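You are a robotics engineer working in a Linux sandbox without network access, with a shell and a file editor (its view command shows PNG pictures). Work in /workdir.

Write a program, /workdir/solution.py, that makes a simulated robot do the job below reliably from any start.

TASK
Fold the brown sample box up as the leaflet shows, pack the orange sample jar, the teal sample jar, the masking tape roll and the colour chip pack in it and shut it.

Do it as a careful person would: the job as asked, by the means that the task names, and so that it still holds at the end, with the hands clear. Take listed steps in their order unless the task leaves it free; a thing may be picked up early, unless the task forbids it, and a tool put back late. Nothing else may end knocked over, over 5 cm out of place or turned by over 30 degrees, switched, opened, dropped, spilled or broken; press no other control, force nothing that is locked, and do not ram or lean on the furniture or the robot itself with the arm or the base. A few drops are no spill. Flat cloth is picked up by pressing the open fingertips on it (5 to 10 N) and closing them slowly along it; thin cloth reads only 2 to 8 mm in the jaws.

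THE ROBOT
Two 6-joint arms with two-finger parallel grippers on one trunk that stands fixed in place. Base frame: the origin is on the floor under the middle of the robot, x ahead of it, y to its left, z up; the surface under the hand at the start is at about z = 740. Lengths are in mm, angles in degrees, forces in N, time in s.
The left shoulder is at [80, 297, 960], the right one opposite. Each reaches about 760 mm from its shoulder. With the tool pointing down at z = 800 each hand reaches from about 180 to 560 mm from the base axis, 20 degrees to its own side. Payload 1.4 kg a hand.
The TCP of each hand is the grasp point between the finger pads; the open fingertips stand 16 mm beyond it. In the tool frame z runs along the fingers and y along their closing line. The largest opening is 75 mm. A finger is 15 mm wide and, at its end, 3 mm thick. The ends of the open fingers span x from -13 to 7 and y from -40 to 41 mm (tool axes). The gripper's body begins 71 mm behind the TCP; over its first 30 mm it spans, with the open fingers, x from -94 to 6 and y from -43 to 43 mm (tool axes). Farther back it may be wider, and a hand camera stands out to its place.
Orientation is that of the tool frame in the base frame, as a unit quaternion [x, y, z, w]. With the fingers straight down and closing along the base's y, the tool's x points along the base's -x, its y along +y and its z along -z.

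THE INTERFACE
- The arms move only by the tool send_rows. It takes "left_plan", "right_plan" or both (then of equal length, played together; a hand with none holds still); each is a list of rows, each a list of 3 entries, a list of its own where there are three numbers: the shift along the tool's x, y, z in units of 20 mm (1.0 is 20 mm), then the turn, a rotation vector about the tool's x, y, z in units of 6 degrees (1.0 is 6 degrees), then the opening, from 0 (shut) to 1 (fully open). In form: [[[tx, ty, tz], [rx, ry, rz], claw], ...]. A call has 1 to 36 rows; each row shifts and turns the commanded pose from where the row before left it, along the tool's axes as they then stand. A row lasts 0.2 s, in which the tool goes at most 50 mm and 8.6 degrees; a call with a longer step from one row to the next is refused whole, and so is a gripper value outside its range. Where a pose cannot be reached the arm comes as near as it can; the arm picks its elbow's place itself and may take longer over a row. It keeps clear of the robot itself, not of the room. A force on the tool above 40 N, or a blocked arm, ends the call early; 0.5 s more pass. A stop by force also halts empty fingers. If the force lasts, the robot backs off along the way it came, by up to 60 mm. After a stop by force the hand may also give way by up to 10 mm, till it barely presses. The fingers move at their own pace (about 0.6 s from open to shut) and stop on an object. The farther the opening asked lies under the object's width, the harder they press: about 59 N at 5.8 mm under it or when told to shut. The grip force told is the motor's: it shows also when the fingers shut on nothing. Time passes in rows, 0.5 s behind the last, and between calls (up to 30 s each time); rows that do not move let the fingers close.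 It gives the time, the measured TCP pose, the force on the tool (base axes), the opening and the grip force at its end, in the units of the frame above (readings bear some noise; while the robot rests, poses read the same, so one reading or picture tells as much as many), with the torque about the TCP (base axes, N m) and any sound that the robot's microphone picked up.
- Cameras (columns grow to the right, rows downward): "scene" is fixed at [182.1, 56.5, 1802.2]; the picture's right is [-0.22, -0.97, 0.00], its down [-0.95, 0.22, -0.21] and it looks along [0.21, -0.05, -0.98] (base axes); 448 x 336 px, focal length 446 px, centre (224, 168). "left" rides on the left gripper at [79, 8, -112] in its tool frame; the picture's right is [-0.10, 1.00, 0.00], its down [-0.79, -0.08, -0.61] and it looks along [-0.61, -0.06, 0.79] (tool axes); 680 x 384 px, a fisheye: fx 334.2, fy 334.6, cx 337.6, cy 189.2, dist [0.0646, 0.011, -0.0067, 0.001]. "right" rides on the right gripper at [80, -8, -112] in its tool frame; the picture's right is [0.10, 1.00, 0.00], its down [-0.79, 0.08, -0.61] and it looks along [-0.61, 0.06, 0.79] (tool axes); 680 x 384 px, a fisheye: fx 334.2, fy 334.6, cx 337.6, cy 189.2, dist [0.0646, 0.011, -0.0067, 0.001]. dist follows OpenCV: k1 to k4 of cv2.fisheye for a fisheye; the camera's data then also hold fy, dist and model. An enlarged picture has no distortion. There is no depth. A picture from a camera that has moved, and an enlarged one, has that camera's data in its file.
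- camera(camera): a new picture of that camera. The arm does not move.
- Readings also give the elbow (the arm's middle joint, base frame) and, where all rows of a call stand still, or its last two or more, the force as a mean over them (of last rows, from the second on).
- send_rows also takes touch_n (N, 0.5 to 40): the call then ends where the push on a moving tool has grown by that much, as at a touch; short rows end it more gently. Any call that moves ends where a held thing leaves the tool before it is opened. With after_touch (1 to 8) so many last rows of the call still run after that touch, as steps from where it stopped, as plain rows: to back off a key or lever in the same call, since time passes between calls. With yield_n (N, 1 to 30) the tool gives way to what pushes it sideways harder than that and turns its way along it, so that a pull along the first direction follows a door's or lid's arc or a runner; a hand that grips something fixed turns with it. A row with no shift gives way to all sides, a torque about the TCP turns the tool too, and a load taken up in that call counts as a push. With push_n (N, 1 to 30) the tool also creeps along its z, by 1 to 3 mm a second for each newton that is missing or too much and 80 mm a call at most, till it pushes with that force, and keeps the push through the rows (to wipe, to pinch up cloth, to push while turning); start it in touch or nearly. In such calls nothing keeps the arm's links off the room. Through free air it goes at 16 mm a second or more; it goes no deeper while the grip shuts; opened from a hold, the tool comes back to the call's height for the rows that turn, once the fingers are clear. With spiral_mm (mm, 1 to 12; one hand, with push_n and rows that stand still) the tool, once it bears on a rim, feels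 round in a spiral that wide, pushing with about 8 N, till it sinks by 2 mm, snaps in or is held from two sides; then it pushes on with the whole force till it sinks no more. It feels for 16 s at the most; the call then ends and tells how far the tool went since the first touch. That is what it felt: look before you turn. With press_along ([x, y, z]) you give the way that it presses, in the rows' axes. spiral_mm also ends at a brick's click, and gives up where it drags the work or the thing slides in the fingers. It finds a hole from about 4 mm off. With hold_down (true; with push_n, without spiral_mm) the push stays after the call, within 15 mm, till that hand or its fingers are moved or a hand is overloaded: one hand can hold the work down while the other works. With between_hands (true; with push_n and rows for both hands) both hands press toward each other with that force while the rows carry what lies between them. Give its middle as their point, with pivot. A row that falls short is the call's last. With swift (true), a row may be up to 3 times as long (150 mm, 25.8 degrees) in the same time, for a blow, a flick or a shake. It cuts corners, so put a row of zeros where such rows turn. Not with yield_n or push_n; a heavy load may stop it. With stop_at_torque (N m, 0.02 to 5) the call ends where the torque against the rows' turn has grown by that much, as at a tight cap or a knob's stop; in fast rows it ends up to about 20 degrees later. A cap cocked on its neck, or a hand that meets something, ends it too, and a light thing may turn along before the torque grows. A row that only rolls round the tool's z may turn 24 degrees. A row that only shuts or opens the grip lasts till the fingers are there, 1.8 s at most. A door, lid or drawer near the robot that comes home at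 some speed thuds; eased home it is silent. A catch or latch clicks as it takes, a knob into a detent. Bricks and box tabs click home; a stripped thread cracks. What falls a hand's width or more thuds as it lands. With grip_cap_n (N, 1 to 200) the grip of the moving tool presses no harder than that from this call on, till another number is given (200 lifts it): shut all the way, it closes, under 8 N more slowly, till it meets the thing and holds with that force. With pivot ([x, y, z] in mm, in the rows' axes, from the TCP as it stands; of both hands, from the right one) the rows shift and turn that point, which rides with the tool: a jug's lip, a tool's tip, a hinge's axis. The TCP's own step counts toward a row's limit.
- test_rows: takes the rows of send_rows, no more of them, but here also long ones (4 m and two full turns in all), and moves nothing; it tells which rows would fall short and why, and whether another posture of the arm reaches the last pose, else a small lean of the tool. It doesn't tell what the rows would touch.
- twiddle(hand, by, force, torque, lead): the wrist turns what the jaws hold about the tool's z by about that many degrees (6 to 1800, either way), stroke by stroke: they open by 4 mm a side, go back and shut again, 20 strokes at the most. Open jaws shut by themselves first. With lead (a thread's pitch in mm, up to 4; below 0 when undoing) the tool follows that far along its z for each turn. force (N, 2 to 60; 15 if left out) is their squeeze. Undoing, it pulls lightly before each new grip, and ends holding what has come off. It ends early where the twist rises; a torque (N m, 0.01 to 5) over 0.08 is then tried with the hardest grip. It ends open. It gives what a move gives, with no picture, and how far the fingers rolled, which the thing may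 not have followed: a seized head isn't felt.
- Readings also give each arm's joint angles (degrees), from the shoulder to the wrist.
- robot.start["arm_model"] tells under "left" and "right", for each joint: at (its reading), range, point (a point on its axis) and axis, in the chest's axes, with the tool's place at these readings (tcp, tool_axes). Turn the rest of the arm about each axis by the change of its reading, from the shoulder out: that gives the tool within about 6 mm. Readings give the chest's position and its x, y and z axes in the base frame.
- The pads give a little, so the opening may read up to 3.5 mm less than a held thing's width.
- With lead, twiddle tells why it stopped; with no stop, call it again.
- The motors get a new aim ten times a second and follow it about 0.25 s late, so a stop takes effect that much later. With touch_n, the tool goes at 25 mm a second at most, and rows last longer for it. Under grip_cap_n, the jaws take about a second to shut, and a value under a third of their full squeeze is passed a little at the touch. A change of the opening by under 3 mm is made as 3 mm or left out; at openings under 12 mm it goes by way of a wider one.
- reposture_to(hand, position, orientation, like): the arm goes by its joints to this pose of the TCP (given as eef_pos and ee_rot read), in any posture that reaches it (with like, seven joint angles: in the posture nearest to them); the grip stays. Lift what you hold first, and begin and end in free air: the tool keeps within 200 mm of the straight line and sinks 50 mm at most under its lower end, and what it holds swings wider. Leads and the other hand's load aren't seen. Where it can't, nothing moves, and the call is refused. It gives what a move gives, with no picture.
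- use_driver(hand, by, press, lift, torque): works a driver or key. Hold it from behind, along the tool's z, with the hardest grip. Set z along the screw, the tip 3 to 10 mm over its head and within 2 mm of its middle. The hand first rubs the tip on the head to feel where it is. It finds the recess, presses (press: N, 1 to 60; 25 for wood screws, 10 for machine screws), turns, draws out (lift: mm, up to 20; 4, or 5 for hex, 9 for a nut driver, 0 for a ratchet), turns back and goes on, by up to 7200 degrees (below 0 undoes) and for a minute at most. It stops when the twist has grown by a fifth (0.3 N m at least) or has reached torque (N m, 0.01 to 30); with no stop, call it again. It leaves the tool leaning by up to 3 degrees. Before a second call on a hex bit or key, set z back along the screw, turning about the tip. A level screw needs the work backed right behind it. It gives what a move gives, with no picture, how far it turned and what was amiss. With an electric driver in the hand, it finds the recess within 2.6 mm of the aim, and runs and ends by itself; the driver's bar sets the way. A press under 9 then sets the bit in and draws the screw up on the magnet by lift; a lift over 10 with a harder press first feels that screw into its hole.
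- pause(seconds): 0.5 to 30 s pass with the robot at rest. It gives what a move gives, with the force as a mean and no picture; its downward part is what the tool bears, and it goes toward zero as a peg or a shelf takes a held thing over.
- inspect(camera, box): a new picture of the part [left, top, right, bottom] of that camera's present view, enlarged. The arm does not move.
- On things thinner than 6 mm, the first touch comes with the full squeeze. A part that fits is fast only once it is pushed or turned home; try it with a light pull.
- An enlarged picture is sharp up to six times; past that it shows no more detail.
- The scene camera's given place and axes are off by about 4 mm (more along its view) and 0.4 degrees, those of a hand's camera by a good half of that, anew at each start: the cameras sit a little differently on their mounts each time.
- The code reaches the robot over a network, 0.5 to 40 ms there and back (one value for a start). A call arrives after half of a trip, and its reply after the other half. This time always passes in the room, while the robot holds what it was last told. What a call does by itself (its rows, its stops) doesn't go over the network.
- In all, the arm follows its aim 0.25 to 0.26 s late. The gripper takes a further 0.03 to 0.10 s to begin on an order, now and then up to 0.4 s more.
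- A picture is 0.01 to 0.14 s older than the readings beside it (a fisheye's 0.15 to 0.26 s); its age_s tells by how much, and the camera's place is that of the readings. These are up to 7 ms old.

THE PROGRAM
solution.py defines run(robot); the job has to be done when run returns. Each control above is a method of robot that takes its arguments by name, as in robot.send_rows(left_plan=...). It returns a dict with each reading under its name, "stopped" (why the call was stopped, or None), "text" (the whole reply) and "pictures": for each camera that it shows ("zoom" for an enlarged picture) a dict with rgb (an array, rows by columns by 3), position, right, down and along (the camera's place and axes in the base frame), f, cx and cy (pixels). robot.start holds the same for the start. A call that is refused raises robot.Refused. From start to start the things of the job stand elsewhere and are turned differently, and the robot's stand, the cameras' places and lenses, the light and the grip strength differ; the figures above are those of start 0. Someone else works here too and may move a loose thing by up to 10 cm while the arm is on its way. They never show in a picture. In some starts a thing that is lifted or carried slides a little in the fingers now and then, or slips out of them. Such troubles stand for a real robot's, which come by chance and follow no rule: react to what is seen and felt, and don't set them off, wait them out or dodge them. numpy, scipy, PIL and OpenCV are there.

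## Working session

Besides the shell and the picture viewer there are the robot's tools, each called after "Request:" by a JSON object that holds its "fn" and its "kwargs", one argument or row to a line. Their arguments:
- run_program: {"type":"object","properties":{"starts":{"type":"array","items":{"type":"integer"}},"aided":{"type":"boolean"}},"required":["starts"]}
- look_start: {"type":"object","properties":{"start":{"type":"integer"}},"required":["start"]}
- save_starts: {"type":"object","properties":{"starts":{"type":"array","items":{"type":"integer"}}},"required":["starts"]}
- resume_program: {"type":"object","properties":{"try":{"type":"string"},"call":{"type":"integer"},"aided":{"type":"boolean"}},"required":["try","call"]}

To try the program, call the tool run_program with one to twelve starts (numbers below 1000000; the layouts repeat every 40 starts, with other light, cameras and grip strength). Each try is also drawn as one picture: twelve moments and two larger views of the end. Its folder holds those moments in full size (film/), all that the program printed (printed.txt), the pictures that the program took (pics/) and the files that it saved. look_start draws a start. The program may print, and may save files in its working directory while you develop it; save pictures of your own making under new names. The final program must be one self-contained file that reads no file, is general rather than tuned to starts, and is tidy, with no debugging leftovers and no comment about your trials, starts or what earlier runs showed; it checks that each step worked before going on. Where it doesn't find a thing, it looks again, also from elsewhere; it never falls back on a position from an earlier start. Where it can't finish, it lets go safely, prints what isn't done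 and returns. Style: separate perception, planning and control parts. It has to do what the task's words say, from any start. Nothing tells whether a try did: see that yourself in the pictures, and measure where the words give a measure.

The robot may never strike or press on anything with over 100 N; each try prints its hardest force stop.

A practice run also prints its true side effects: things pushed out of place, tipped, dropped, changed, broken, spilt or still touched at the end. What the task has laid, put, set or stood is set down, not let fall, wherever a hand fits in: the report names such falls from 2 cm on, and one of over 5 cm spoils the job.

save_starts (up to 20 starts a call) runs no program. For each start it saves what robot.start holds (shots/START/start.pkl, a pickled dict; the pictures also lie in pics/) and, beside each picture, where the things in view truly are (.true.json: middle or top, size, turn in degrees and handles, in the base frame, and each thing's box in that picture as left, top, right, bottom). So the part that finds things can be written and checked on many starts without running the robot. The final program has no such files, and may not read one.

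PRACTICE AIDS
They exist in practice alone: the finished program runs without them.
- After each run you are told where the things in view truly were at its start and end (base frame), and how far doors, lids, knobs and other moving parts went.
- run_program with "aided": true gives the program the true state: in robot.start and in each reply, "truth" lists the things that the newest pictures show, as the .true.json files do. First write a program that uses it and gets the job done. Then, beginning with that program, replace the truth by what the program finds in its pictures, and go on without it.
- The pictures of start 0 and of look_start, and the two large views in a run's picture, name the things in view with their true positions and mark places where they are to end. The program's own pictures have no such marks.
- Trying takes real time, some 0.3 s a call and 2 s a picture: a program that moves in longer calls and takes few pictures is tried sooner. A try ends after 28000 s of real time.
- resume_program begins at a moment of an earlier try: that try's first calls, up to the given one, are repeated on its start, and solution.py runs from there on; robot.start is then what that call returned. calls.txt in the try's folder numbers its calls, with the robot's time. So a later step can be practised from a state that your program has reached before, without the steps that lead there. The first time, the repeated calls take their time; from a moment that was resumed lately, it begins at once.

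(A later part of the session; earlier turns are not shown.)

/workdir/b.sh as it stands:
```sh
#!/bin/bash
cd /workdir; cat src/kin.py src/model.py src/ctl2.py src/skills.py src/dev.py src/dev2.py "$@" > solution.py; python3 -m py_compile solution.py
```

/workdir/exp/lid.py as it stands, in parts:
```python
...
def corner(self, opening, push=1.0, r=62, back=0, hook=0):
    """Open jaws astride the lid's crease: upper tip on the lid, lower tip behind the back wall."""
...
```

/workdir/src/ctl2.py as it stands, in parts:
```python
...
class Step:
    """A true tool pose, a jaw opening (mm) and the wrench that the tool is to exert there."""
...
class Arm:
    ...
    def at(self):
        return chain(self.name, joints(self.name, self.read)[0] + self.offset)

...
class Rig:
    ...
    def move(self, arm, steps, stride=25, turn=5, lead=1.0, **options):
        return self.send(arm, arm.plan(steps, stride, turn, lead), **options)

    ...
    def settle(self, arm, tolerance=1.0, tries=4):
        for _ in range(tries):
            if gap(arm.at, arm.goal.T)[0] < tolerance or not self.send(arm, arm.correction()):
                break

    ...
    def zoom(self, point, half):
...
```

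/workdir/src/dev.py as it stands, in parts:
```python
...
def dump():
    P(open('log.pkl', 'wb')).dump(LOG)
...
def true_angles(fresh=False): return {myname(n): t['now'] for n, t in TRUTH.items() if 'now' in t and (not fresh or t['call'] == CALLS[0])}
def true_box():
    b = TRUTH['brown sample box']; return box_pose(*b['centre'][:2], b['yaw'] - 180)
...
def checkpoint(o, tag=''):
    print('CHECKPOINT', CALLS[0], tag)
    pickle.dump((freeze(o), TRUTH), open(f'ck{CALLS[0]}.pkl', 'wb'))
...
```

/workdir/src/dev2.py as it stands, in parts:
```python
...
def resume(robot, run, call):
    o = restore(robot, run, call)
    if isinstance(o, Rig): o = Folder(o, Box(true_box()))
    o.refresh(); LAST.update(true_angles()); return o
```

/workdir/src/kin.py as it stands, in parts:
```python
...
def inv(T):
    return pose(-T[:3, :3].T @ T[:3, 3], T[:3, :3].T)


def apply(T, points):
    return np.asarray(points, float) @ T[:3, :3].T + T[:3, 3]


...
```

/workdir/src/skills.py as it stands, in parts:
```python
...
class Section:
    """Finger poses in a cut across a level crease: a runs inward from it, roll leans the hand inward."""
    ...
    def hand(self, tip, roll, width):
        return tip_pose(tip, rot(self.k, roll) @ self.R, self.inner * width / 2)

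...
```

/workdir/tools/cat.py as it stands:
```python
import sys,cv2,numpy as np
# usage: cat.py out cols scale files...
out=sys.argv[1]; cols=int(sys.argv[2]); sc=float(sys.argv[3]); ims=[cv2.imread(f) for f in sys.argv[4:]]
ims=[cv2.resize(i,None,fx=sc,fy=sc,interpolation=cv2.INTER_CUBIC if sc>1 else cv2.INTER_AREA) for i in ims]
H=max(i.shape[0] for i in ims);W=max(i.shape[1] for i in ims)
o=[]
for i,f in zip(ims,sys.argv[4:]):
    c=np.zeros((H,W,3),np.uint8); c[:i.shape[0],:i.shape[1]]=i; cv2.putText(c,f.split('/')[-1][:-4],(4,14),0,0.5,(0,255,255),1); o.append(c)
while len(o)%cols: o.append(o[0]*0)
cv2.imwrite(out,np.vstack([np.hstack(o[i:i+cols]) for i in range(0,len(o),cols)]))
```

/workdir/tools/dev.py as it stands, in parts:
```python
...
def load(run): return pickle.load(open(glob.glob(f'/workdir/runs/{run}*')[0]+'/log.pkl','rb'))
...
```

```bash
cd /workdir && for f in exp/lid.py exp/e41.py exp/e42.py exp/e43.py exp/over.py exp/turn.py exp/front.py exp/e35.py exp/e36.py exp/e37.py; do echo "### $f"; cat $f; done
```

```text
### exp/lid.py
def hold_front(self, press=8):
    rig, arm, box = self.rig, self.rig.arms['left'], self.box
    cut = Section(box, 'front', 53, 0, -1, 25)
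    T = cut.hand(cut.spot(3.4, 25), 0, 0)
    self.hover(T @ pose([0, 0, -45]), 40, arm=arm)
    rig.move(arm, [T]); rig.settle(arm, 1.5)
    rig.jaws(arm, 0, grip_cap_n=200)
    rig.move(arm, [Step(T, 0, -press * Z)], lead=0)
    self.note('holding', arm=arm)
    return T

def let_front(self, T):
    rig, arm, box = self.rig, self.rig.arms['left'], self.box
    rig.move(arm, [Step(T)], lead=0)
    rig.jaws(arm, 26)
    up = T @ pose([0, 0, -38])
    out = pose(box.B[:3, :3] @ [0, 70, 10]) @ up
    rig.move(arm, [up, out])
    self.note('let go', arm=arm)

def raise_lid(self, top=84):
    rig, arm, box = self.rig, self.arm, self.box
    T = self.grasp_pose('flap', (-25, -326), 1)
    T = max((self.grasp_pose('flap', (-25, -326), c) for c in (1, -1)), key=lambda T: margin('right', [T]))
    carried = lambda angle: box.poses(back=angle)['flap'] @ inv(box.poses()['flap']) @ T
    print([round(margin('right', [carried(a)])) for a in range(0, 91, 10)])
    self.hover(T @ pose([0, 0, -40]), 36)
    rig.move(arm, [T]); rig.settle(arm); rig.jaws(arm, 0, grip_cap_n=200)
    top = max(a for a in range(30, top + 1, 2) if margin('right', [carried(b) for b in range(0, a + 1, 2)]) > 2)
    rig.move(arm, [carried(a) for a in np.linspace(0, top, 15)])
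    self.note('up')
    rig.call('pause', seconds=10)
    rest = rest_angle(top)
    rig.move(arm, [carried(a) for a in np.linspace(top, rest, 6)])
    rig.jaws(arm, 36)
    rig.move(arm, [eased('right', carried(rest) @ pose([0, 0, -40]))])
    self.note('free')

def on_lid(self, total, force=0, r=135, off=0, down=0):
    box = self.box
    P = box.poses(back=min(total, 90), lid=max(total - 90, 0))['lid']
    tip = apply(P, [0, -139.3 - r, -3.5 - off])
    tilt = np.interp(total, (70, 90, 110, 130, 150, 180), (55, 50, 40, 30, 15, 0))
    pitch = np.interp(total, (110, 180), (20, 5))
    R = box.B[:3, :3] @ rot(X, tilt) @ rot(Y, -pitch) @ DOWN
    return Step(tip_pose(tip, R), 0, force * P[:3, 2] - down * Z, tip)

def backstop(self, press=14):
    rig, arm, box = self.rig, self.rig.arms['left'], self.box
    cut = Section(box, 'front', 53, 0, -1, 20)
    foot = cut.spot(-50, -CARD)
    T = cut.outer(foot, -45, 60)
    self.hover(pose(-25 * cut.n + 40 * Z) @ T, 60, arm=arm)
    rig.move(arm, [pose(3 * Z) @ T], stride=12); rig.settle(arm, 1.5)
    rig.move(arm, [Step(T, 60, -press * Z, foot)], lead=0)
    self.note('stop', arm=arm)
    return T

def iron(self, total, scale=1.0):
    r = np.interp(total, (90, 110, 130, 150, 170), (40, 55, 85, 120, 140))
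    return on_lid(self, total, scale * 380 / max(r, 70), r)

def raise_lid(self, top=80):
    rig, arm, box = self.rig, self.arm, self.box
    carried = lambda T, angle: box.poses(back=angle)['flap'] @ inv(box.poses()['flap']) @ T
    options = [self.grasp_pose('flap', (-10, -326), c) @ about(np.array([0, 0, TIP]), Y, p) for c in (1, -1) for p in (0, -10, -20, 10, 20)]
    T = max(options, key=lambda T: margin('right', [carried(T, a) for a in range(0, top + 1, 10)]))
    print([round(margin('right', [carried(T, a)])) for a in range(0, 91, 10)], T[:3, 2])
    self.hover(T @ pose([0, 0, -40]), 36)
    rig.move(arm, [T]); rig.settle(arm); rig.jaws(arm, 0, grip_cap_n=200)
    top = max(a for a in range(30, top + 1, 2) if margin('right', [carried(T, b) for b in range(0, a + 1, 2)]) > 2)
    rig.move(arm, [carried(T, a) for a in np.linspace(0, top, 15)])
    self.note('up')
    rig.call('pause', seconds=10)
    rest = rest_angle(top)
    rig.move(arm, [carried(T, a) for a in np.linspace(top, rest, 6)])
    rig.jaws(arm, 36)
    rig.move(arm, [eased('right', carried(T, rest) @ pose([0, 0, -40]))])
    self.note('free')
    return rest

def corner(self, opening, push=1.0, r=62, back=0, hook=0):
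    """Open jaws astride the lid's crease: upper tip on the lid, lower tip behind the back wall."""
    box = self.box
    P = box.poses(back=90, lid=90 - opening)['lid']
    upper = apply(P, [0, -139.3 - r, -CARD / 2])
    lower = box.at(0, -88.5, 40)
    d = inv(box.B)[:3, :3] @ (upper - lower)
    tilt = min(np.degrees(np.arctan2(d[2], d[1])), 58)
    R = box.B[:3, :3] @ rot(X, tilt) @ rot(Y, -np.interp(opening, (20, 70), (10, 20))) @ DOWN
    v = box.B[:3, 1]
    T = tip_pose(upper - back * v, R, np.sign(R[:, 1] @ v) * (OPEN / 2 + 1))
    return Step(T, OPEN, push * 380 / r * P[:3, 2] + hook * v, upper)
### exp/e41.py
def run(robot):
    f = resume(robot,'048',540); box=f.box; rig=f.rig; arm=f.arm; left=rig.arms['left']
    try:
        arm.resync(); rig.move(arm,[pose([0,0,70])@arm.goal.T])
        note=Folder.note; Folder.note=lambda s,t,*a,**k: note(s,t,*a,**k) if t in('over','free','up','rest','held') or t.startswith('over 2') else None
        cut=lambda: Section(box,'far wing',45.1,-238,-1,0)
        f.lift(cut(),0,40); f.refresh()
        f.stand_up(cut(),box.angles['far wing'],58); f.refresh()
        cut=lambda: Section(box,'near wing',45.1,-238,-1,0)
        f.lift(cut(),0,40); f.refresh()
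        f.stand_up(cut(),box.angles['near wing'],45); f.refresh()
        overfold(f,cut(),box.angles['near wing'],153); f.refresh(); checkpoint(f)
        cut=lambda: Section(box,'flap',45.7,-15,1)
        f.lift(cut(),0,40); f.refresh(); checkpoint(f)
        f.stand_up(cut(),box.angles['flap'],10,roll=10); f.refresh(); checkpoint(f)
        H=hold_front(f); rest=raise_lid(f); f.refresh(); checkpoint(f)
        rig.move(arm,[on_lid(f,rest,r=200,off=-30),on_lid(f,rest-10,r=190),on_lid(f,rest-10)],stride=15)
        rig.move(arm,[on_lid(f,a,2) for a in (45,60,75,90,100,110,120)],stride=15)
        rig.call('pause',seconds=10); f.note('held')
        rig.move(arm,[on_lid(f,a) for a in (110,90,70,55)],stride=15); f.note('rest')
        rig.move(left, [Step(H)], lead=0); rig.jaws(left, 36); rig.move(left,[H@pose([0,0,-55])]); f.refresh()
        S=backstop(f); f.refresh(); checkpoint(f)
    except Failure as e: print(e)
    finally: dump()
### exp/e42.py
def run(robot):
    f = resume(robot,'054',726); box=f.box; rig=f.rig; arm=f.arm; left=rig.arms['left']
    try:
        H=left.goal.T; rest=42
        rig.move(arm,[Step(pose(box.B[:3,:3]@[0,-70,10])@arm.goal.T,0)])
        rig.move(arm,[on_lid(f,rest-8,r=215,off=15),on_lid(f,rest-10,r=180),on_lid(f,rest-10)],stride=15); f.note('under')
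        rig.move(arm,[on_lid(f,a,2) for a in (45,60,75,90,100,110,120)],stride=15)
        rig.call('pause',seconds=10); f.note('held')
        rig.move(arm,[on_lid(f,a) for a in (110,90,70,55)],stride=15); f.note('rest')
        rig.move(left, [Step(H)], lead=0); rig.jaws(left, 36); rig.move(left,[H@pose([0,0,-55])]); f.refresh()
        S=backstop(f); f.refresh(); checkpoint(f)
        rig.move(arm,[corner(f,90,0,back=85)],stride=15); f.note('low')
        for g in ((90,),(75,60),(45,),(30,),(20,)):
            rig.move(arm,[corner(f,a) for a in g],stride=10); f.note('push %d'%g[-1])
        checkpoint(f)
    except Failure as e: print(e)
    finally: dump()
### exp/e43.py
def run(robot):
    f = resume(robot,'055',765); box=f.box; rig=f.rig; arm=f.arm; left=rig.arms['left']
    try:
        cut = Section(box, 'front', 53, 0, -1, 20); v=box.B[:3,1].copy(); B=box.B.copy()
        def face(vv,z,F=0,down=0):
            tip=box.at(0,vv+3,z)
            return Step(cut.hand(tip,-17,0),0,-F*v-down*Z,tip)
        def where(tag):
            t=apply(inv(B)@left.at,[0,0,16]); r=apply(inv(B)@arm.at,[0,37.5,16]), apply(inv(B)@arm.at,[0,-37.5,16])
            f.note('%s L %s R %s %s'%(tag,t[1:],r[0][1:],r[1][1:]),cut,arm=left); print('     box v',apply(inv(B),true_box()[:3,3])[1].round(1))
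        S=left.goal.T
        rig.move(arm,[corner(f,30,0.3)],stride=10); rig.settle(arm,2); where('raised')
        rig.move(left,[Step(S)],lead=0); rig.move(left,[pose(35*v+10*Z)@S,face(140,66)]); rig.move(left,[face(110,66)],stride=8); rig.settle(left); where('ready')
        checkpoint(f)
        for vv,F in ((97,2),(88,5),(80,8),(74,9)):
            rig.move(arm,[corner(f,30,0.3,hook=0.6*F)],stride=10)
            rig.move(left,[face(vv,62,F)],stride=5); where('push %d'%vv)
        checkpoint(f)
        for a,p in ((22,1),(16,1.7),(10,2.5)):
            rig.move(arm,[corner(f,a,p,hook=5)],stride=10); where('down %d'%a)
        checkpoint(f)
    except Failure as e: print(e)
    finally: dump()
### exp/over.py

def overfold(self, cut, angle, target=160, roll=30, press=24):
    rig, arm = self.rig, self.arm
    a = min(56, 70 - cut.edge(angle)[0])
    self.hover(cut.stand(a, 3, OPEN, cut.length + 5), OPEN)
    rig.move(arm, [cut.stand(a, 3, OPEN, 3)], stride=15)
    rig.settle(arm, 1.5)
    pin = cut.spot(a)
    rig.move(arm, [Step(cut.stand(a, 3, OPEN), None, -press * Z, pin)], lead=0)
    rig.move(arm, [Step(cut.stand(a, r, OPEN), None, -press * Z + 7 * r / roll * cut.n, pin, cut.k * 4 * r)
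                   for r in np.linspace(3, roll, 4)[1:]], turn=4, lead=0.7)
    self.note('rolled', cut)
    radius = a * np.sin(np.radians(roll)) / np.sin(np.radians(135 - roll))
    def touch(angle):
        d = cut.on_panel(angle, radius, -CARD / 2) - pin
        return np.degrees(np.arctan2(d[2], -d @ cut.n)), np.linalg.norm(d)
    last = touch(135)[1] - 3
    widths = np.linspace(OPEN, last, int((OPEN - last) / 3.5) + 1)[1:]
    rig.move(arm, [Step(cut.stand(a, roll, w - 2), w, -press * Z + 9 * cut.n, pin, cut.k * 150) for w in widths])
    self.note('over', cut)
    for angle in np.linspace(135, target, 3)[1:]:
        r, w = touch(angle)
        rig.move(arm, [Step(cut.stand(a, r, w), w - 3, -(press + 4) * Z + 9 * cut.n, cut.spot(radius + 5), dwell=2)], turn=2)
        self.note('over %.0f %.0f' % (r, w), cut)
    rig.call('pause', seconds=10)
    rig.move(arm, [Step(cut.stand(a, r, w), w, -press * Z, pin) for r, w in ((roll, 40), (roll, 50), (roll - 5, 62), (roll - 10, OPEN))]
             + [Step(cut.stand(a, 5, OPEN), OPEN, -10 * Z, pin), cut.stand(a, 3, OPEN, 5), cut.stand(a, 3, OPEN, 70)])
    self.note('free', cut)
### exp/turn.py

def bend(self, name, target, depth=30, moment=450):
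    rig, arm, box = self.rig, self.arm, self.box
    su = np.sign(PANELS[name][1][0]); start = box.angles[name]
    c, k = box.crease(name, 0)
    turned = lambda T, angle: about(c, k, angle - start) @ T
    T = max((self.grasp_pose(name, (su * (145 - depth), 0), camera) for camera in (1, -1)), key=lambda T: margin(arm.name, [T, turned(T, target)]))
    self.hover(T @ pose([0, 0, -45]), 36)
    rig.move(arm, [T]); rig.settle(arm); rig.jaws(arm, 0)
    rig.move(arm, [Step(turned(T, a), 0, -5 * Z, c, k * moment * min(1, (a - start) / 50)) for a in np.linspace(start, target, 8)[1:]])
    self.note('over')
    rig.call('pause', seconds=10)
    self.note('held')
    rest = rest_angle(target)
    rig.move(arm, [Step(turned(T, a), 0, -2 * Z, c) for a in np.linspace(target, rest, 6)[1:]])
    rig.jaws(arm, 36)
    rig.move(arm, [eased(arm.name, turned(T, rest) @ pose([0, 0, -45]))])
    self.note('free')

def turn_ear(self, name, target=146, press=7, moment=90):
    rig, arm, box = self.rig, self.arm, self.box
    side = PANELS[name][0]
    su, sv = np.sign(np.mean(PANELS[name][3], 0))
    start, leaning = box.angles[name], min(box.angles[side], 87)
    carried = lambda T, angle, leaning=leaning: box.poses(**{name: angle, side: leaning})[name] @ inv(box.poses()[name]) @ T
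    c, k = box.crease(name, 0)
    options = []
    for camera in (1, -1):
        T = self.grasp_pose(name, (su * 124, sv * 120), camera)
        if T[:3, 0] @ (T[:3, 3] - c) > 0:
            T = self.grasp_pose(name, (su * 124, sv * 130), camera)
        angles = np.linspace(start, target, 15)
        fine = np.cumprod([joints(arm.name, carried(T, a))[1] > 3 for a in angles])
        options.append((fine.sum(), angles[fine.sum() - 1], T))
    _, target, T = max(options, key=lambda option: option[0])
    self.hover(T @ pose([0, 0, -40]), 36)
    rig.move(arm, [T])
    rig.settle(arm)
    rig.jaws(arm, 0)
    middle = box.at(su * 85, sv * 30)
    rig.move(arm, [Step(carried(T, a), 0, -press * Z, middle, k * moment * (a > start)) for a in np.linspace(start, target, 18)], turn=8)
    self.note('turned')
    rig.call('pause', seconds=10)
    rest = rest_angle(target)
    rig.move(arm, [Step(carried(T, a), 0, -press * Z * (a > rest + 5), middle) for a in np.linspace(target, rest, 6)[1:]], turn=8)
    rig.move(arm, [Step(carried(T, rest, 95), 0, -5 * Z, dwell=2)])
    rig.jaws(arm, 36)
    rig.move(arm, [eased(arm.name, carried(T, rest, 92) @ pose([0, 0, -45]))])
    self.note('free')
### exp/front.py
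def raise_front(self, cut):
    rig, arm = self.rig, self.rig.arms['left']
    def under(a, z, inward=0, up=0):
        tip = cut.spot(a, z)
        return Step(cut.outer(tip, -45, 45), 45, inward * cut.n + up * Z, tip)
    def arc(angle, force=4.5):
        t, radius = np.radians(angle), np.interp(angle, (5, 40), (96, 88))
        return under(-radius * np.cos(t), radius * np.sin(t), force * np.sin(t) + np.cos(t), force * np.cos(t))
    self.hover(under(-122, 40).T, 45, arm=arm)
    rig.move(arm, [under(-122, 3)])
    rig.settle(arm, 1.5)
    self.note('behind', cut, arm=arm)
    rig.move(arm, [under(-97, 3, 1)], stride=10)
    self.note('under', cut, arm=arm)
    for group in ((8, 16, 25), (35, 45, 55), (65, 75, 85, 95, 103)):
        rig.move(arm, [arc(a) for a in group], stride=12)
        self.note('raised', cut, arm=arm)
    rig.call('pause', seconds=8)
    rig.move(arm, [arc(a, 0) for a in (85, 70, 55)] + [under(-95, 85), under(-115, 95)], stride=15)
    self.note('free', cut, arm=arm)

def push_over(self, cut):
    rig, arm = self.rig, self.rig.arms['left']
    def step(a, z, roll, width, inward=0, up=0):
        tip = cut.spot(a, z)
        return Step(cut.hand(tip, roll, width), width, inward * cut.n + up * Z, tip)
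    rig.move(arm, [step(-85, 120, -45, 55), step(-75, 70, -45, 55)])
    rig.settle(arm, 1.5)
    self.note('behind', cut, arm=arm)
    for group in ([step(-45, 72, -45, 55, 1), step(-5, 80, -45, 55, 5)], [step(20, 79, -45, 55, 9, -4)], [step(36, 65, -32, 47, 7, -9)],
                  [step(37, 50, -15, 41, 4, -11)], [step(35, 38, -3, 38, 2, -11)], [step(32, 26, 0, 35, 0, -11)], [step(22, 17, 0, 25, 0, -9)],
                  [step(10, 14, 0, 12, 0, -6)]):
        rig.move(arm, group, stride=10, turn=4, grip_cap_n=200)
        self.note('roll', cut, arm=arm)
    rig.jaws(arm, 0)
    self.note('squeezed', cut, arm=arm)
    checkpoint(self)
    rig.jaws(arm, 25)
    self.note('opened', cut, arm=arm)

### exp/e35.py
def seat_side(self, name):
    rig, arm, box = self.rig, self.arm, self.box
    side = PANELS[name][0]
    su, sv = np.sign(np.mean(PANELS[name][3], 0))
    c, k = box.crease(name, 0)
    T = max((self.grasp_pose(name, (su * 124, sv * 128), camera) for camera in (1, -1)), key=lambda T: T[:3, 0] @ (c - T[:3, 3]) * -1 + 1000 * (joints('right', T)[1] > 5))
    self.hover(T @ pose([0, 0, -40]), 36)
    rig.move(arm, [T]); rig.settle(arm); rig.jaws(arm, 0)
    U = box.poses(**{side: 95})[name] @ inv(box.poses()[name]) @ T
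    rig.move(arm, [Step(U, 0, -5 * Z, dwell=2)])
    self.note('tilted')
    rig.jaws(arm, 36)
    rig.move(arm, [eased(arm.name, U @ pose([0, 0, -45]))])
    self.note('free')

def run(robot):
    f = resume(robot,'044',423); box=f.box
    try:
        for n in ('far back ear','near front ear'): seat_side(f,n); f.refresh()
        f.pin(); f.refresh(); checkpoint(f)
        note=Folder.note; Folder.note=lambda s,t,*a,**k: note(s,t,*a,**k) if t in('free',) else None
        raise_front(f, Section(box,'front',53,0,-1,10)); f.refresh(); checkpoint(f)
        Folder.note=note
        push_over(f, Section(box,'front',53,0,-1,25)); checkpoint(f)
    except Failure as e: print(e)
    finally: dump()

def push_over(self, cut):
    rig, arm = self.rig, self.rig.arms['left']
    def step(a, z, roll, width, inward=0, up=0):
        tip = cut.spot(a, z)
        return Step(cut.hand(tip, roll, width), width, inward * cut.n + up * Z, tip)
    rig.move(arm, [step(-85, 120, -45, 40), step(-70, 55, -45, 40)])
    rig.settle(arm, 1.5)
    for group in ([step(-43, 55, -45, 40, 1), step(-8, 64, -45, 40, 4), step(4, 68, -45, 40, 9, -5)], [step(14, 64, -36, 34, 9, -12)],
                  [step(19, 56, -20, 27, 5, -18)], [step(24, 48, -8, 27, 2, -17)], [step(26, 40, -3, 27, 2, -15)], [step(25, 30, 0, 27, 0, -12)], [step(18, 22, 0, 20, 0, -8)],
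                  [step(10, 20, 0, 12, 0, -6)]):
        rig.move(arm, group, stride=8, turn=4, grip_cap_n=200)
        self.note('roll', cut, arm=arm)
    checkpoint(self)
    rig.jaws(arm, 0)
    self.note('squeezed', cut, arm=arm)
    rig.jaws(arm, 25)
    self.note('opened', cut, arm=arm)
### exp/e36.py
def run(robot):
    f = resume(robot,'047',517); box=f.box; rig=f.rig; arm=rig.arms['left']
    try:
        cut=Section(box,'front',53,0,-1,25)
        def step(a, z, roll, width, inward=0, up=0):
            tip = cut.spot(a, z)
            return Step(cut.hand(tip, roll, max(width,9)), width, inward * cut.n + up * Z, tip)
        rig.move(arm,[step(17,26,0,26)]); rig.settle(arm); f.note('up',cut,arm)
        rig.zoom(box.at(0,70,10),70)
        rig.jaws(arm,0,grip_cap_n=16); f.note('sq',cut,arm)
        for F in (10,20,30):
            rig.move(arm,[step(8.5,22,0,0,0,-F)],lead=0); f.note('down',cut,arm)
        rig.jaws(arm,26); f.note('open',cut,arm)
        rig.move(arm,[step(17,30,0,26),step(17,90,0,26)]); f.note('out',cut,arm)
        rig.move(arm,[eased('left',pose([330,120,900],arm.goal.T[:3,:3]))])
        rig.zoom(box.at(0,70,10),70); rig.look('right')
        checkpoint(f)
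    except Failure as e: print(e)
    finally: dump()
### exp/e37.py
def run(robot):
    f = resume(robot,'048',540); box=f.box; rig=f.rig; arm=f.arm
    try:
        arm.resync(); rig.move(arm,[pose([0,0,70])@arm.goal.T]); print('lag',joints('right',arm.aim)[0]-joints('right',arm.read)[0])
        note=Folder.note; Folder.note=lambda s,t,*a,**k: note(s,t,*a,**k) if t in('levered','over','free') else None
        cut=lambda: Section(box,'flap',45.7,5,1)
        f.lift(cut(),0,40); f.refresh()
        f.stand_up(cut(),box.angles['flap'],58,pauses=4); f.refresh(); checkpoint(f)
        cut=lambda: Section(box,'far wing',45.1,-238,-1,0)
        f.lift(cut(),0,40); f.refresh()
        f.stand_up(cut(),box.angles['far wing'],58); f.refresh(); checkpoint(f)
        cut=lambda: Section(box,'near wing',45.1,-238,-1,0)
        f.lift(cut(),0,40); f.refresh()
        f.stand_up(cut(),box.angles['near wing'],45); f.refresh(); checkpoint(f)
    except Failure as e: print(e)
    finally: dump()
```

```bash
cd /workdir && ls runs | tail -20 && cat runs/057*/printed.txt && ls runs/057*/ runs/057*/pics runs/057*/film && cat tools/clear.py
```

```text
038_start17
039_start17
040_start17
041_start17
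042_start17
043_start17
044_start17
045_start17
046_start17
047_start17
048_start17
049_start17
050_start17
051_start17
052_start17
053_start17
054_start17
055_start17
056_start17
057_start17
771 raised L [113.4  13. ] R [-33.9  83.4] [-91.9  35.9] a -5.7 z 32.0 roll -43.5 w 58.9 g 0 F [-0.  1. 13.] {'lid': 60.9} [382.0, -158.0, 742.0] -12.0  
     box v 1.1
778 ready L [112.4  66.5] R [-33.4  84.6] [-91.3  37. ] a -25.8 z 65.0 roll -17.0 w 0.0 g 44 F [2. 0. 1.] {'lid': 60.1} [383.0, -157.0, 741.0] -12.0  
     box v 2.3
CHECKPOINT 778 
781 push 97 L [95.8 64.4] R [-32.9  84.8] [-90.7  37.1] a -9.2 z 62.9 roll -17.8 w 0.0 g 44 F [-5.  5.  0.] {'flap': 54.9} [383.0, -156.0, 741.0] -12.0  
     box v 3.3
784 push 88 L [83.6 63.5] R [-29.1  89.7] [-85.4  40.1] a 3.0 z 62.0 roll -18.3 w 0.0 g 44 F [-4.  8. -0.] {'lid': 53.7, 'flap': 79.5} [383.0, -150.0, 741.0] -11.0  
     box v 9.1
787 push 80 L [61.5 68.8] R [-25.3  95.5] [-79.8  44. ] a 25.1 z 67.3 roll -20.8 w 0.0 g 44 F [-3.  8.  0.] {'back': 89.5, 'lid': 48.0, 'flap': 109.0} [382.0, -141.0, 742.0] -8.0  
     box v 17.7
790 push 74 L [52.3 70. ] R [-24.3  97. ] [-78.4  45. ] a 34.3 z 68.5 roll -21.5 w 0.0 g 44 F [-3.  9. -1.] {'lid': 46.0, 'flap': 119.7} [382.0, -139.0, 741.0] -8.0  
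     box v 19.6
CHECKPOINT 790 
792 down 22 L [57.5 67.6] R [-20.4  94.4] [-78.8  47.3] a 29.1 z 66.1 roll -20.6 w 0.0 g 44 F [-3. 11. -1.] {'lid': 46.7} [382.0, -136.0, 741.0] -7.0  
     box v 22.6
794 down 16 L [66.5 59.5] R [-16.9  90.4] [-79.3  48.8] a 20.1 z 58.0 roll -18.6 w 0.0 g 44 F [-0. 11. -1.] {'lid': 51.0} [382.0, -136.0, 741.0] -7.0  
     box v 22.6
796 down 10 L [75.6 53.9] R [-14.5  81. ] [-81.3  46.8] a 11.0 z 52.4 roll -16.8 w 0.0 g 44 F [ 2.  5. -1.] {'back': 87.9, 'lid': 65.4, 'flap': 112.6} [382.0, -136.0, 741.0] -6.0  
     box v 22.6
CHECKPOINT 796 
runs/057_start17/:
calls.txt
ck778.pkl
ck790.pkl
ck796.pkl
film
film.png
log.pkl
pics
printed.txt
solution.py

runs/057_start17/film:
00_1206s.png
01_1206s.png
02_1206s.png
03_1206s.png
04_1206s.png
05_1206s.png
06_1228s.png
07_1228s.png
08_1228s.png
09_1228s.png
10_1228s.png
11_1228s.png

runs/057_start17/pics:
836_zoom.json
836_zoom.png
837_zoom.json
837_zoom.png
842_zoom.json
842_zoom.png
849_zoom.json
849_zoom.png
852_zoom.json
852_zoom.png
855_zoom.json
855_zoom.png
858_zoom.json
858_zoom.png
861_zoom.json
861_zoom.png
863_zoom.json
863_zoom.png
865_zoom.json
865_zoom.png
867_zoom.json
867_zoom.png
exec(open('/workdir/tools/dev.py').read()); exec(open('/workdir/src/ctl2.py').read()); exec(open('/workdir/src/skills.py').read())
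np.set_printoptions(precision=1,suppress=True,linewidth=200)
def cloud(w, hull=False):
    parts={}
    S=np.arange(0,81,2.)
    xm=np.interp(S,[0,70],[-6,-98]) if hull else np.interp(S,[0,20,40,54,64,70],[-6,-23,-40,-58,-78,-98])
    for sg,n in ((1,'f+'),(-1,'f-')):
        p=[]
        for s,x0 in zip(S,xm):
            t=min(3+0.3*s,24)
            for x in np.linspace(x0,7,int((7-x0)/3)+2):
                for y in np.linspace(0,t,int(t/3)+2): p.append((x,sg*(w/2+y),16-s))
        parts[n]=np.array(p)
    g=lambda *r: np.stack(np.meshgrid(*[np.linspace(a,b,int(abs(b-a)/4)+2) for a,b in r]),-1).reshape(-1,3)
    parts['body']=np.r_[g((-96,6),(-43,43),(-66,-88)),g((-73,-15),(-29,29),(-88,-200))]
    parts['cam']=np.r_[g((72,100),(-20,20),(-107,-138)),g((-15,72),(-8,8),(-120,-128))]
    return parts
_c={}
def pdist(P,outline,pts):
    q=apply(inv(P),pts); o=np.array(outline,float); a,b=o,np.roll(o,-1,0); d=b-a
    t=np.clip(((q[:,None,:2]-a)*d).sum(-1)/(d*d).sum(-1),0,1); e=np.linalg.norm(q[:,None,:2]-a-t[...,None]*d,axis=-1).min(1)
    r=q[:,None,:2]-a; cr=d[:,0]*r[...,1]-d[:,1]*r[...,0]; inside=(cr>=0).all(1)|(cr<=0).all(1)
    h=np.abs(q[:,2])-1.5
    return np.where(inside,h,np.hypot(e,np.maximum(h,0)))
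def clear(box,T,w,skip=(),hull=False,lim=8,**ang):
    key=(round(w),hull)
    if key not in _c: _c[key]=cloud(w,hull)
    out={}
    for n,P in box.poses(**ang).items():
        if n in skip: continue
        for pn,p in _c[key].items():
            d=pdist(P,PANELS[n][3],apply(T,p)).min()
            if d<lim: out[n+'/'+pn]=round(float(d),1)
    return out
def mk(x=360,y=-170,th=0,**a):
    b=Box(box_pose(x,y,th)); b.angles.update({'near':82,'far':82,**{n:80 for n in PANELS if 'ear' in n and n!='near'and 'wing' not in n},**a}); return b
```

```bash
cd /workdir && python3 tools/cat.py tmp/a.png 3 1 runs/057_start17/pics/849_zoom.png runs/057_start17/pics/852_zoom.png runs/057_start17/pics/855_zoom.png runs/057_start17/pics/858_zoom.png runs/057_start17/pics/863_zoom.png runs/057_start17/pics/867_zoom.png; ls start0/pics; python3 -c "
import json;print(json.dumps(json.load(open('shots/17/pics/000_scene.true.json')),indent=0)[:6000])" | tr '\n' ' '
```

```text
000_left.json
000_left.png
000_right.json
000_right.png
000_scene.json
000_scene.png
{ "time_s": 0.0, "things": [ { "name": "brown sample box", "centre": [ 404.0, -114.0, 741.0 ], "size": [ 183.0, 173.0, 3.0 ], "yaw": -171.0, "tilt": 0, "foot_top_z": [ 740.0, 743.0 ], "box": [ 188, 151, 285, 211 ] }, { "name": "orange sample jar", "centre": [ 305.0, 228.0, 759.0 ], "size": [ 39.0, 39.0, 30.0 ], "yaw": -87.0, "tilt": 0, "foot_top_z": [ 744.0, 774.0 ], "box": [ 167, 103, 181, 118 ] }, { "name": "brown sample box inside", "top": [ 404.0, -115.0, 743.0 ], "size": [ 156.0, 136.0 ], "yaw": -171.0 }, { "name": "teal sample jar", "centre": [ 309.0, 152.0, 759.0 ], "size": [ 39.0, 39.0, 30.0 ], "yaw": -87.0, "tilt": 0, "foot_top_z": [ 744.0, 774.0 ], "box": [ 172, 115, 187, 130 ] }, { "name": "masking tape roll", "centre":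 [ 395.0, 231.0, 753.0 ], "size": [ 53.0, 53.0, 19.0 ], "yaw": -177.0, "tilt": 0, "foot_top_z": [ 744.0, 763.0 ], "box": [ 195, 101, 212, 115 ] }, { "name": "colour chip pack", "centre": [ 399.0, 155.0, 753.0 ], "size": [ 36.0, 64.0, 18.0 ], "yaw": -87.0, "tilt": 0, "foot_top_z": [ 744.0, 762.0 ], "box": [ 198, 113, 222, 127 ] }, { "name": "brown sample box right front ear", "centre": [ 270.0, -21.0, 741.0 ], "handles": [ [ 271.0, 2.0, 741.0 ] ], "moves": "turns", "axis": [ 0.99, 0.16, 0.0 ], "pivot": [ 274.0, -50.0, 741.0 ], "now": -0.0, "shut_open": [ 90.0, 0.0 ], "box": [ 164, 156, 187, 173 ] }, { "name": "picking tray", "centre": [ 355.0, 193.0, 747.0 ], "size": [ 170.0, 200.0, 14.0 ], "yaw": -87.0, "tilt": 0, "foot_top_z": [ 740.0, 754.0 ], "box": [ 156, 99, 233, 139 ] }, { "name": "brown sample box right side", "centre": [ 287.0, -132.0, 741.0 ], "moves": "turns", "axis": [ -0.16, 0.99, 0.0 ], "pivot": [ 314.0, -128.0, 741.0 ], "now": -0.0, "shut_open": [ 90.0, 0.0 ], "box": [ 168, 168, 212, 217 ] }, { "name": "brown sample box front wall", "centre": [ 386.0, -2.0, 741.0 ], "moves": "turns", "axis": [ 0.99, 0.16, 0.0 ], "pivot": [ 391.0, -28.0, 741.0 ], "now": -0.0, "shut_open": [ 90.0, 0.0 ], "box": [ 181, 141, 253, 168 ] }, { "name": "brown sample box wall top", "centre": [ 382.0, 28.0, 741.0 ], "moves": "turns", "axis": [ 0.99, 0.16, 0.0 ], "pivot": [ 382.0, 24.0, 741.0 ], "now": 0.0, "shut_open": [ 90.0, 0.0 ], "box": [ 182, 140, 244, 156 ] }, { "name": "brown sample box inner wall", "centre": [ 377.0, 57.0, 741.0 ], "handles": [ [ 374.0, 75.0, 741.0 ] ], "moves": "turns", "axis": [ 0.99, 0.16, 0.0 ], "pivot": [ 381.0, 31.0, 741.0 ], "now": 0.0, "shut_open": [ 90.0, 0.0 ], "box": [ 177, 131, 243, 155 ] }, { "name": "folded teal t-shirt", "centre": [ 364.0, 478.0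, 792.0 ], "size": [ 189.0, 229.0, 21.0 ], "yaw": -90.0, "tilt": 0, "foot_top_z": [ 782.0, 802.0 ], "box": [ 147, 56, 215, 80 ] }, { "name": "brown sample box right back ear", "centre": [ 305.0, -243.0, 741.0 ], "handles": [ [ 313.0, -265.0, 741.0 ] ], "moves": "turns", "axis": [ -0.99, -0.16, 0.0 ], "pivot": [ 300.0, -215.0, 741.0 ], "now": 0.0, "shut_open": [ 90.0, 0.0 ], "box": [ 191, 210, 221, 234 ] }, { "name": "folded teal t-shirt", "centre": [ 377.0, 477.0, 771.0 ], "size": [ 189.0, 229.0, 21.0 ], "yaw": -89.0, "tilt": 0, "foot_top_z": [ 758.0, 783.0 ], "box": [ 152, 62, 216, 86 ] }, { "name": "folded teal t-shirt", "centre": [ 368.0, 480.0, 750.0 ], "size": [ 189.0, 229.0, 21.0 ], "yaw": -91.0, "tilt": 0, "foot_top_z": [ 738.0, 762.0 ], "box": [ 149, 75, 211, 91 ] } ] } 
```

View /workdir/runs/057_start17/film.png

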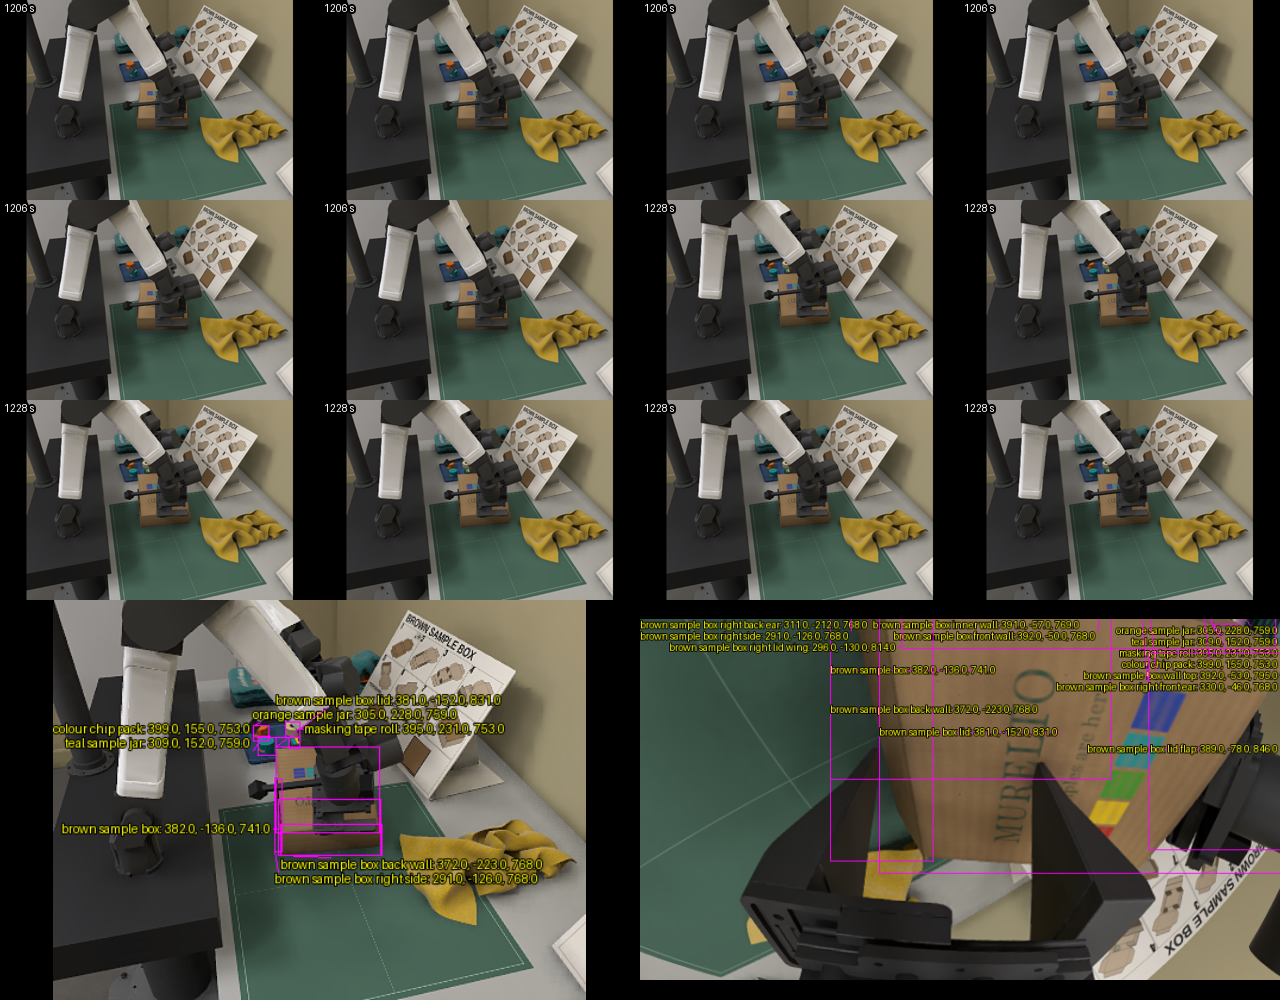

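```bash
cd /workdir && cat runs/053*/printed.txt; tail -25 runs/053*/solution.py; cat runs/055*/printed.txt; cat runs/056*/printed.txt; tail -25 runs/056*/solution.py
```

```text
779 held off [-7.3  0.7 -0.3] rot [0.1 1.3 0.1] w 0.0 g 42 F [-5. -4.  3.] {'lid': 36.4} [385.0, -160.0, 742.0] -10.0  
781 rest off [0.4 0.9 1.4] rot [-0.4  0.   0.1] w 0.0 g 44 F [-2.  4.  1.] {'lid': 17.6} [385.0, -160.0, 741.0] -10.0  
799 stop off [-3.2  3.  -7.1] rot [0.6 0.3 0. ] w 58.9 g 0 F [-0.  2. 17.] {'back': 44.2, 'inner': 99.1} [385.0, -160.0, 741.0] -10.0  
CHECKPOINT 800 
802 low off [-4.4  0.7  0.3] rot [0.  0.6 0.2] w 0.0 g 43 F [-1. -0.  2.] {} [386.0, -158.0, 741.0] -10.0  
804 push 70 off [-2.7 11.3  8.8] rot [ 2.5 -0.2  1. ] w 0.0 g 43 F [ 2. -4. -2.] {'near back ear': 88.2, 'back': 67.5, 'lid': 19.1} [386.0, -156.0, 741.0] -10.0  
806 push 90 off [-4.4 14.2  9.1] rot [ 4.  -0.6  2.3] w 0.0 g 43 F [ 3. -3. -2.] {'near back ear': 89.2, 'back': 84.3, 'lid': 22.9} [386.0, -156.0, 742.0] -10.0  
808 push 110 off [-6.5 12.2  3. ] rot [3.2 0.1 2.2] w 0.0 g 43 F [-1. -1. -2.] {'back': 90.2, 'lid': 25.2} [386.0, -156.0, 741.0] -10.0  
810 push 130 off [-4.4  3.3 -2.7] rot [0.5 0.3 0.6] w 0.0 g 43 F [-5. -2.  1.] {'lid': 42.3} [388.0, -161.0, 754.0] -9.0 9 
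812 push 140 off [-3.6  2.1 -4.7] rot [0.2 0.3 0.7] w 0.0 g 42 F [-4. -3. -1.] {'near wing': 87.6, 'lid': 53.3} [389.0, -161.0, 754.0] -8.0 8 
814 push 150 off [-3.1 -0.6 -6.7] rot [-0.3  0.6  0.7] w 0.0 g 43 F [-4. -3.  1.] {'lid': 60.2} [389.0, -156.0, 742.0] -8.0  
816 push 160 off [-3.9 -3.5 -5.5] rot [-1.1  0.6  0.1] w 0.0 g 43 F [-4. -2.  0.] {'lid': 69.8} [389.0, -156.0, 742.0] -8.0  
818 push 170 off [-3.7 -3.5 -6.4] rot [-1.2  0.6  0.2] w 0.0 g 43 F [-4. -4.  0.] {'lid': 81.0} [389.0, -156.0, 742.0] -8.0  
820 push 176 off [-3.8 -3.8 -5.8] rot [-1.2  0.7  0. ] w 0.0 g 43 F [-4. -3.  0.] {'lid': 87.0} [389.0, -156.0, 741.0] -8.0  
822 push 180 off [-4.2 -4.8 -5.6] rot [-1.   0.7 -0.1] w 0.0 g 43 F [-5. -3.  1.] {'lid': 91.2} [389.0, -156.0, 741.0] -8.0  
CHECKPOINT 822 
824 press off [-4.2 -5.  -8.4] rot [-1.2  1.  -0. ] w 0.0 g 43 F [-2. -1.  4.] {'lid': 92.3} [389.0, -156.0, 741.0] -8.0  
826 press off [-4.3 -5.4 -9.4] rot [-1.4  1.  -0. ] w 0.0 g 43 F [ 2.  1. 13.] {} [389.0, -156.0, 741.0] -8.0  
830 free off [-0.9 -2.  -5.7] rot [-0.7  0.3  0.1] w 0.0 g 43 F [ 1.  0. -2.] {'lid': 82.7} [389.0, -156.0, 742.0] -8.0  
CHECKPOINT 830 
    self.note('stop', arm=arm)
    return T

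def iron(self, total, scale=1.0):
    r = np.interp(total, (90, 110, 130, 150, 170), (40, 55, 85, 120, 140))
    return on_lid(self, total, scale * 380 / max(r, 70), r)
def run(robot):
    f = resume(robot,'052',775); box=f.box; rig=f.rig; arm=f.arm; left=rig.arms['left']
    try:
        H=left.goal.T
        rig.move(arm,[on_lid(f,128,2)],stride=15); rig.call('pause',seconds=10); f.note('held')
        rig.move(arm,[on_lid(f,a) for a in (110,90,70,55)],stride=15); f.note('rest')
        rig.move(left, [Step(H)], lead=0); rig.jaws(left, 36); rig.move(left,[H@pose([0,0,-55])]); f.refresh()
        S=backstop(f); f.refresh(); checkpoint(f)
        rig.move(arm,[on_lid(f,55,0,r=100,off=15),on_lid(f,55,0,r=45,off=5)],stride=15); f.note('low')
        for g in ((70,),(80,90),(100,110),(120,130),(140,),(150,),(160,),(170,),(176,),(180,)):
            rig.move(arm,[iron(f,a) for a in g],stride=10); f.note('push %d'%g[-1])
        checkpoint(f)
        for F in (10,18):
            rig.move(arm,[on_lid(f,180,F,140)],lead=0); f.note('press')
        rig.call('pause',seconds=10)
        rig.move(arm,[on_lid(f,180,0,140)],lead=0); rig.move(arm,[on_lid(f,180,0,140,off=30)],stride=5); f.note('free')
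        checkpoint(f)
    except Failure as e: print(e)
    finally: dump()
730 under off [ -3.5 -21.8  -5.9] rot [-4.4 -0.5 -1.3] w 0.0 g 43 F [ -3. -10.   3.] {'top': 81.7, 'inner': 98.7, 'lid': -3.4} [383.0, -157.0, 742.0] -12.0  
   !! 731 the left forearm leant on something, up to 8 N
733 held off [ -0.1 -14.   -7.1] rot [-2.   1.9 -2. ] w 0.0 g 43 F [-6. -8.  5.] {'lid': 16.0, 'flap': 53.3} [388.0, -155.0, 741.0] -11.0  
   !! 734 the left forearm leant on something, up to 7 N
735 rest off [-1.2  0.8 -6.1] rot [ 0.6  2.6 -0.7] w 0.0 g 43 F [-0.  4. -1.] {'lid': 4.8} [387.0, -155.0, 741.0] -11.0  
752 stop off [-1.2  4.2 -6.4] rot [1.2 0.6 0.6] w 58.9 g 0 F [-1.  0. 13.] {'back': 49.5, 'front': 89.5, 'top': 80.6} [377.0, -164.0, 741.0] -12.0  
CHECKPOINT 753 
755 low off [-8.4  3.  -6.2] rot [ 0.5  2.6 -0. ] w 74.9 g 0 F [-0. -0.  1.] {} [378.0, -159.0, 741.0] -13.0  
757 push 90 off [-10.5  10.9  -2.6] rot [3.  2.8 1.2] w 74.9 g 0 F [ 1. -3. -4.] {'near back ear': 89.5, 'back': 87.9, 'lid': 7.8, 'far back ear': 89.5} [378.0, -158.0, 742.0] -13.0  
759 push 60 off [-11.3   7.5  -7.2] rot [1.6 3.  0.6] w 74.9 g 0 F [-4. -2.  4.] {'back': 90.5, 'lid': 31.8} [377.0, -158.0, 741.0] -13.0  
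761 push 45 off [-10.6   7.4  -8. ] rot [1.6 3.5 0.3] w 74.9 g 0 F [-2. -1. -0.] {'lid': 48.5} [377.0, -158.0, 741.0] -13.0  
763 push 30 off [-9.6  5.5 -8.3] rot [1.  2.5 0.3] w 74.9 g 0 F [-0.  0.  0.] {'lid': 64.8} [377.0, -158.0, 741.0] -13.0  
765 push 20 off [-9.3  3.6 -6.7] rot [1.7 2.6 0.1] w 74.9 g 0 F [ 0. -2.  3.] {'lid': 72.4} [377.0, -158.0, 741.0] -13.0  
CHECKPOINT 765 
771 ready L [123.2  63.6] R [-35.7  66.2] [-100.6   28.7] off [0.1 0.2 0.6] rot [-0.   0.2 -0. ] w 0.0 g 44 F [-3.  4.  1.] {'lid': 75.6} [378.0, -158.0, 741.0] -13.0  
CHECKPOINT 771 
774 push 105 L [109.5  63.5] R [-33.3  60.4] [-98.8  23.9] off [1.3 1.3 0.5] rot [-0.1  0.  -0.1] w 0.0 g 44 F [-4.  4. -0.] {'lid': 82.2} [377.0, -158.0, 741.0] -13.0  
777 push 97 L [91.6 67.7] R [-25.9  67.3] [-89.   26.7] off [-4.5 -7.3  4.6] rot [-1.   0.1 -0.6] w 0.0 g 44 F [-4.  6.  1.] {'back': 89.5, 'lid': 77.1, 'flap': 73.0} [376.0, -151.0, 741.0] -14.0  
780 push 88 L [78.4 74.5] R [-23.9  70.3] [-85.8  27.9] off [ -4.7 -11.1  11.3] rot [-2.3  0.3 -1. ] w 0.0 g 44 F [-2. 11.  2.] {'back': 86.3, 'lid': 79.2, 'flap': 77.0} [375.0, -154.0, 742.0] -16.0  
783 push 81 L [76.4 74.6] R [-23.6  70.4] [-85.5  28. ] off [-3.8 -6.3 11.4] rot [-2.3  0.4 -0.9] w 0.0 g 44 F [-1. 14.  2.] {'front': 90.5, 'flap': 78.1} [374.0, -155.0, 741.0] -16.0  
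786 push 75 L [75.7 74.6] R [-23.9  70.4] [-85.8  28. ] off [-2.8 -1.2 11.5] rot [-1.6  0.6 -0.8] w 0.0 g 44 F [-2. 14.  3.] {} [374.0, -155.0, 741.0] -16.0  
CHECKPOINT 786 
788 down 18 L [76.1 74.9] R [-21.5  70.1] [-85.4  30.9] off [-2.7 -0.9 11.8] rot [-1.1  0.5 -0.6] w 0.0 g 44 F [-1. 15.  4.] {'back': 88.4, 'lid': 76.9, 'flap': 80.6} [374.0, -155.0, 741.0] -16.0  
790 down 13 L [77.  75.2] R [-19.5  70.1] [-85.8  35.1] off [-2.3 -0.3 12.2] rot [-0.8  0.5 -0.5] w 0.0 g 44 F [-1. 14.  4.] {'back': 90.5, 'lid': 74.6, 'flap': 83.3} [374.0, -155.0, 741.0] -16.0  
792 down 8 L [77.2 75.1] R [-19.6  68.8] [-88.1  38.2] off [-2.2 -0.1 12.1] rot [-0.8  0.4 -0.4] w 0.0 g 44 F [ 1. 14.  4.] {'front': 89.8, 'flap': 82.6} [374.0, -155.0, 741.0] -16.0  
CHECKPOINT 792 
    v = box.B[:3, 1]
    T = tip_pose(upper - back * v, R, np.sign(R[:, 1] @ v) * (OPEN / 2 + 1))
    return Step(T, OPEN, push * 380 / r * P[:3, 2] + hook * v, upper)
def run(robot):
    f = resume(robot,'055',765); box=f.box; rig=f.rig; arm=f.arm; left=rig.arms['left']
    try:
        cut = Section(box, 'front', 53, 0, -1, 20); v=box.B[:3,1]
        def face(vv,z,F=0,down=0):
            tip=box.at(0,vv+3,z)
            return Step(cut.hand(tip,-17,0),0,-F*v-down*Z,tip)
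        def where(tag):
            t=apply(inv(box.B)@left.at,[0,0,16]); r=apply(inv(box.B)@arm.at,[0,37.5,16]), apply(inv(box.B)@arm.at,[0,-37.5,16])
            f.note('%s L %s R %s %s'%(tag,t[1:],r[0][1:],r[1][1:]),arm=left)
        S=left.goal.T
        rig.move(left,[Step(S)],lead=0); rig.move(left,[pose(35*v+10*Z)@S,face(140,63)]); rig.move(left,[face(120,63)],stride=8); rig.settle(left); where('ready')
        checkpoint(f)
        for vv,F,a in ((105,0,20),(97,4,22),(88,8,23),(81,10,23),(75,10,23)):
            rig.move(arm,[corner(f,a,1,hook=F)],stride=10)
            rig.move(left,[face(vv,63,F)],stride=5); where('push %d'%vv)
        checkpoint(f)
        for a,p in ((18,1.5),(13,2),(8,2.5)):
            rig.move(arm,[corner(f,a,p,hook=10)],stride=10); where('down %d'%a)
        checkpoint(f)
    except Failure as e: print(e)
    finally: dump()
```

```bash
cd /workdir && cat > exp/e44.py <<'EOF'
def run(robot):
    f = resume(robot,'057',778); box=f.box; rig=f.rig; arm=f.arm; left=rig.arms['left']
    try:
        cut = Section(box, 'front', 53, 0, -1, 20); v=box.B[:3,1].copy(); B=box.B.copy()
        def face(vv,z,F=0,down=0):
            tip=box.at(0,vv+3,z)
            return Step(cut.hand(tip,-17,0),0,-F*v-down*Z,tip)
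        def where(tag):
            t=apply(inv(B)@left.at,[0,0,16]); r=apply(inv(B)@arm.at,[0,-37.5,16])
            rig.zoom(box.at(0,0,30),200); a=true_angles()
            print(CALLS[0],tag,'L',t[1:],'R',r[1:],'back',a['back'],'lid',a['lid'],'flap',a['flap'],'box v',apply(inv(B),true_box()[:3,3])[1].round(1),TRUTH['brown sample box']['yaw'])
            return a
        rig.move(arm,[corner(f,22,0.6)],stride=5); rig.settle(arm,2); where('low')
        for vv in (95,88,83,79,76,73,70,67,64):
            rig.move(left,[face(vv,60,np.interp(vv,(75,95),(3,0)))],stride=3); a=where('push %d'%vv)
            al=np.radians(180-a['back']-a['lid']); tv=-86.6+52.7*np.sin(np.radians(a['back']-90))+163.2*np.cos(al)+45.7*np.cos(al-np.radians(a['flap']))
            print('     tip v %.1f'%tv)
            if tv<75: break
        checkpoint(f)
        for a,p in ((16,1),(10,1.3)):
            rig.move(arm,[corner(f,a,p)],stride=5); where('down %d'%a)
        checkpoint(f)
    except Failure as e: print(e)
    finally: dump()
EOF
./b.sh exp/over.py exp/lid.py exp/e44.py
```

```text
(no output)
```

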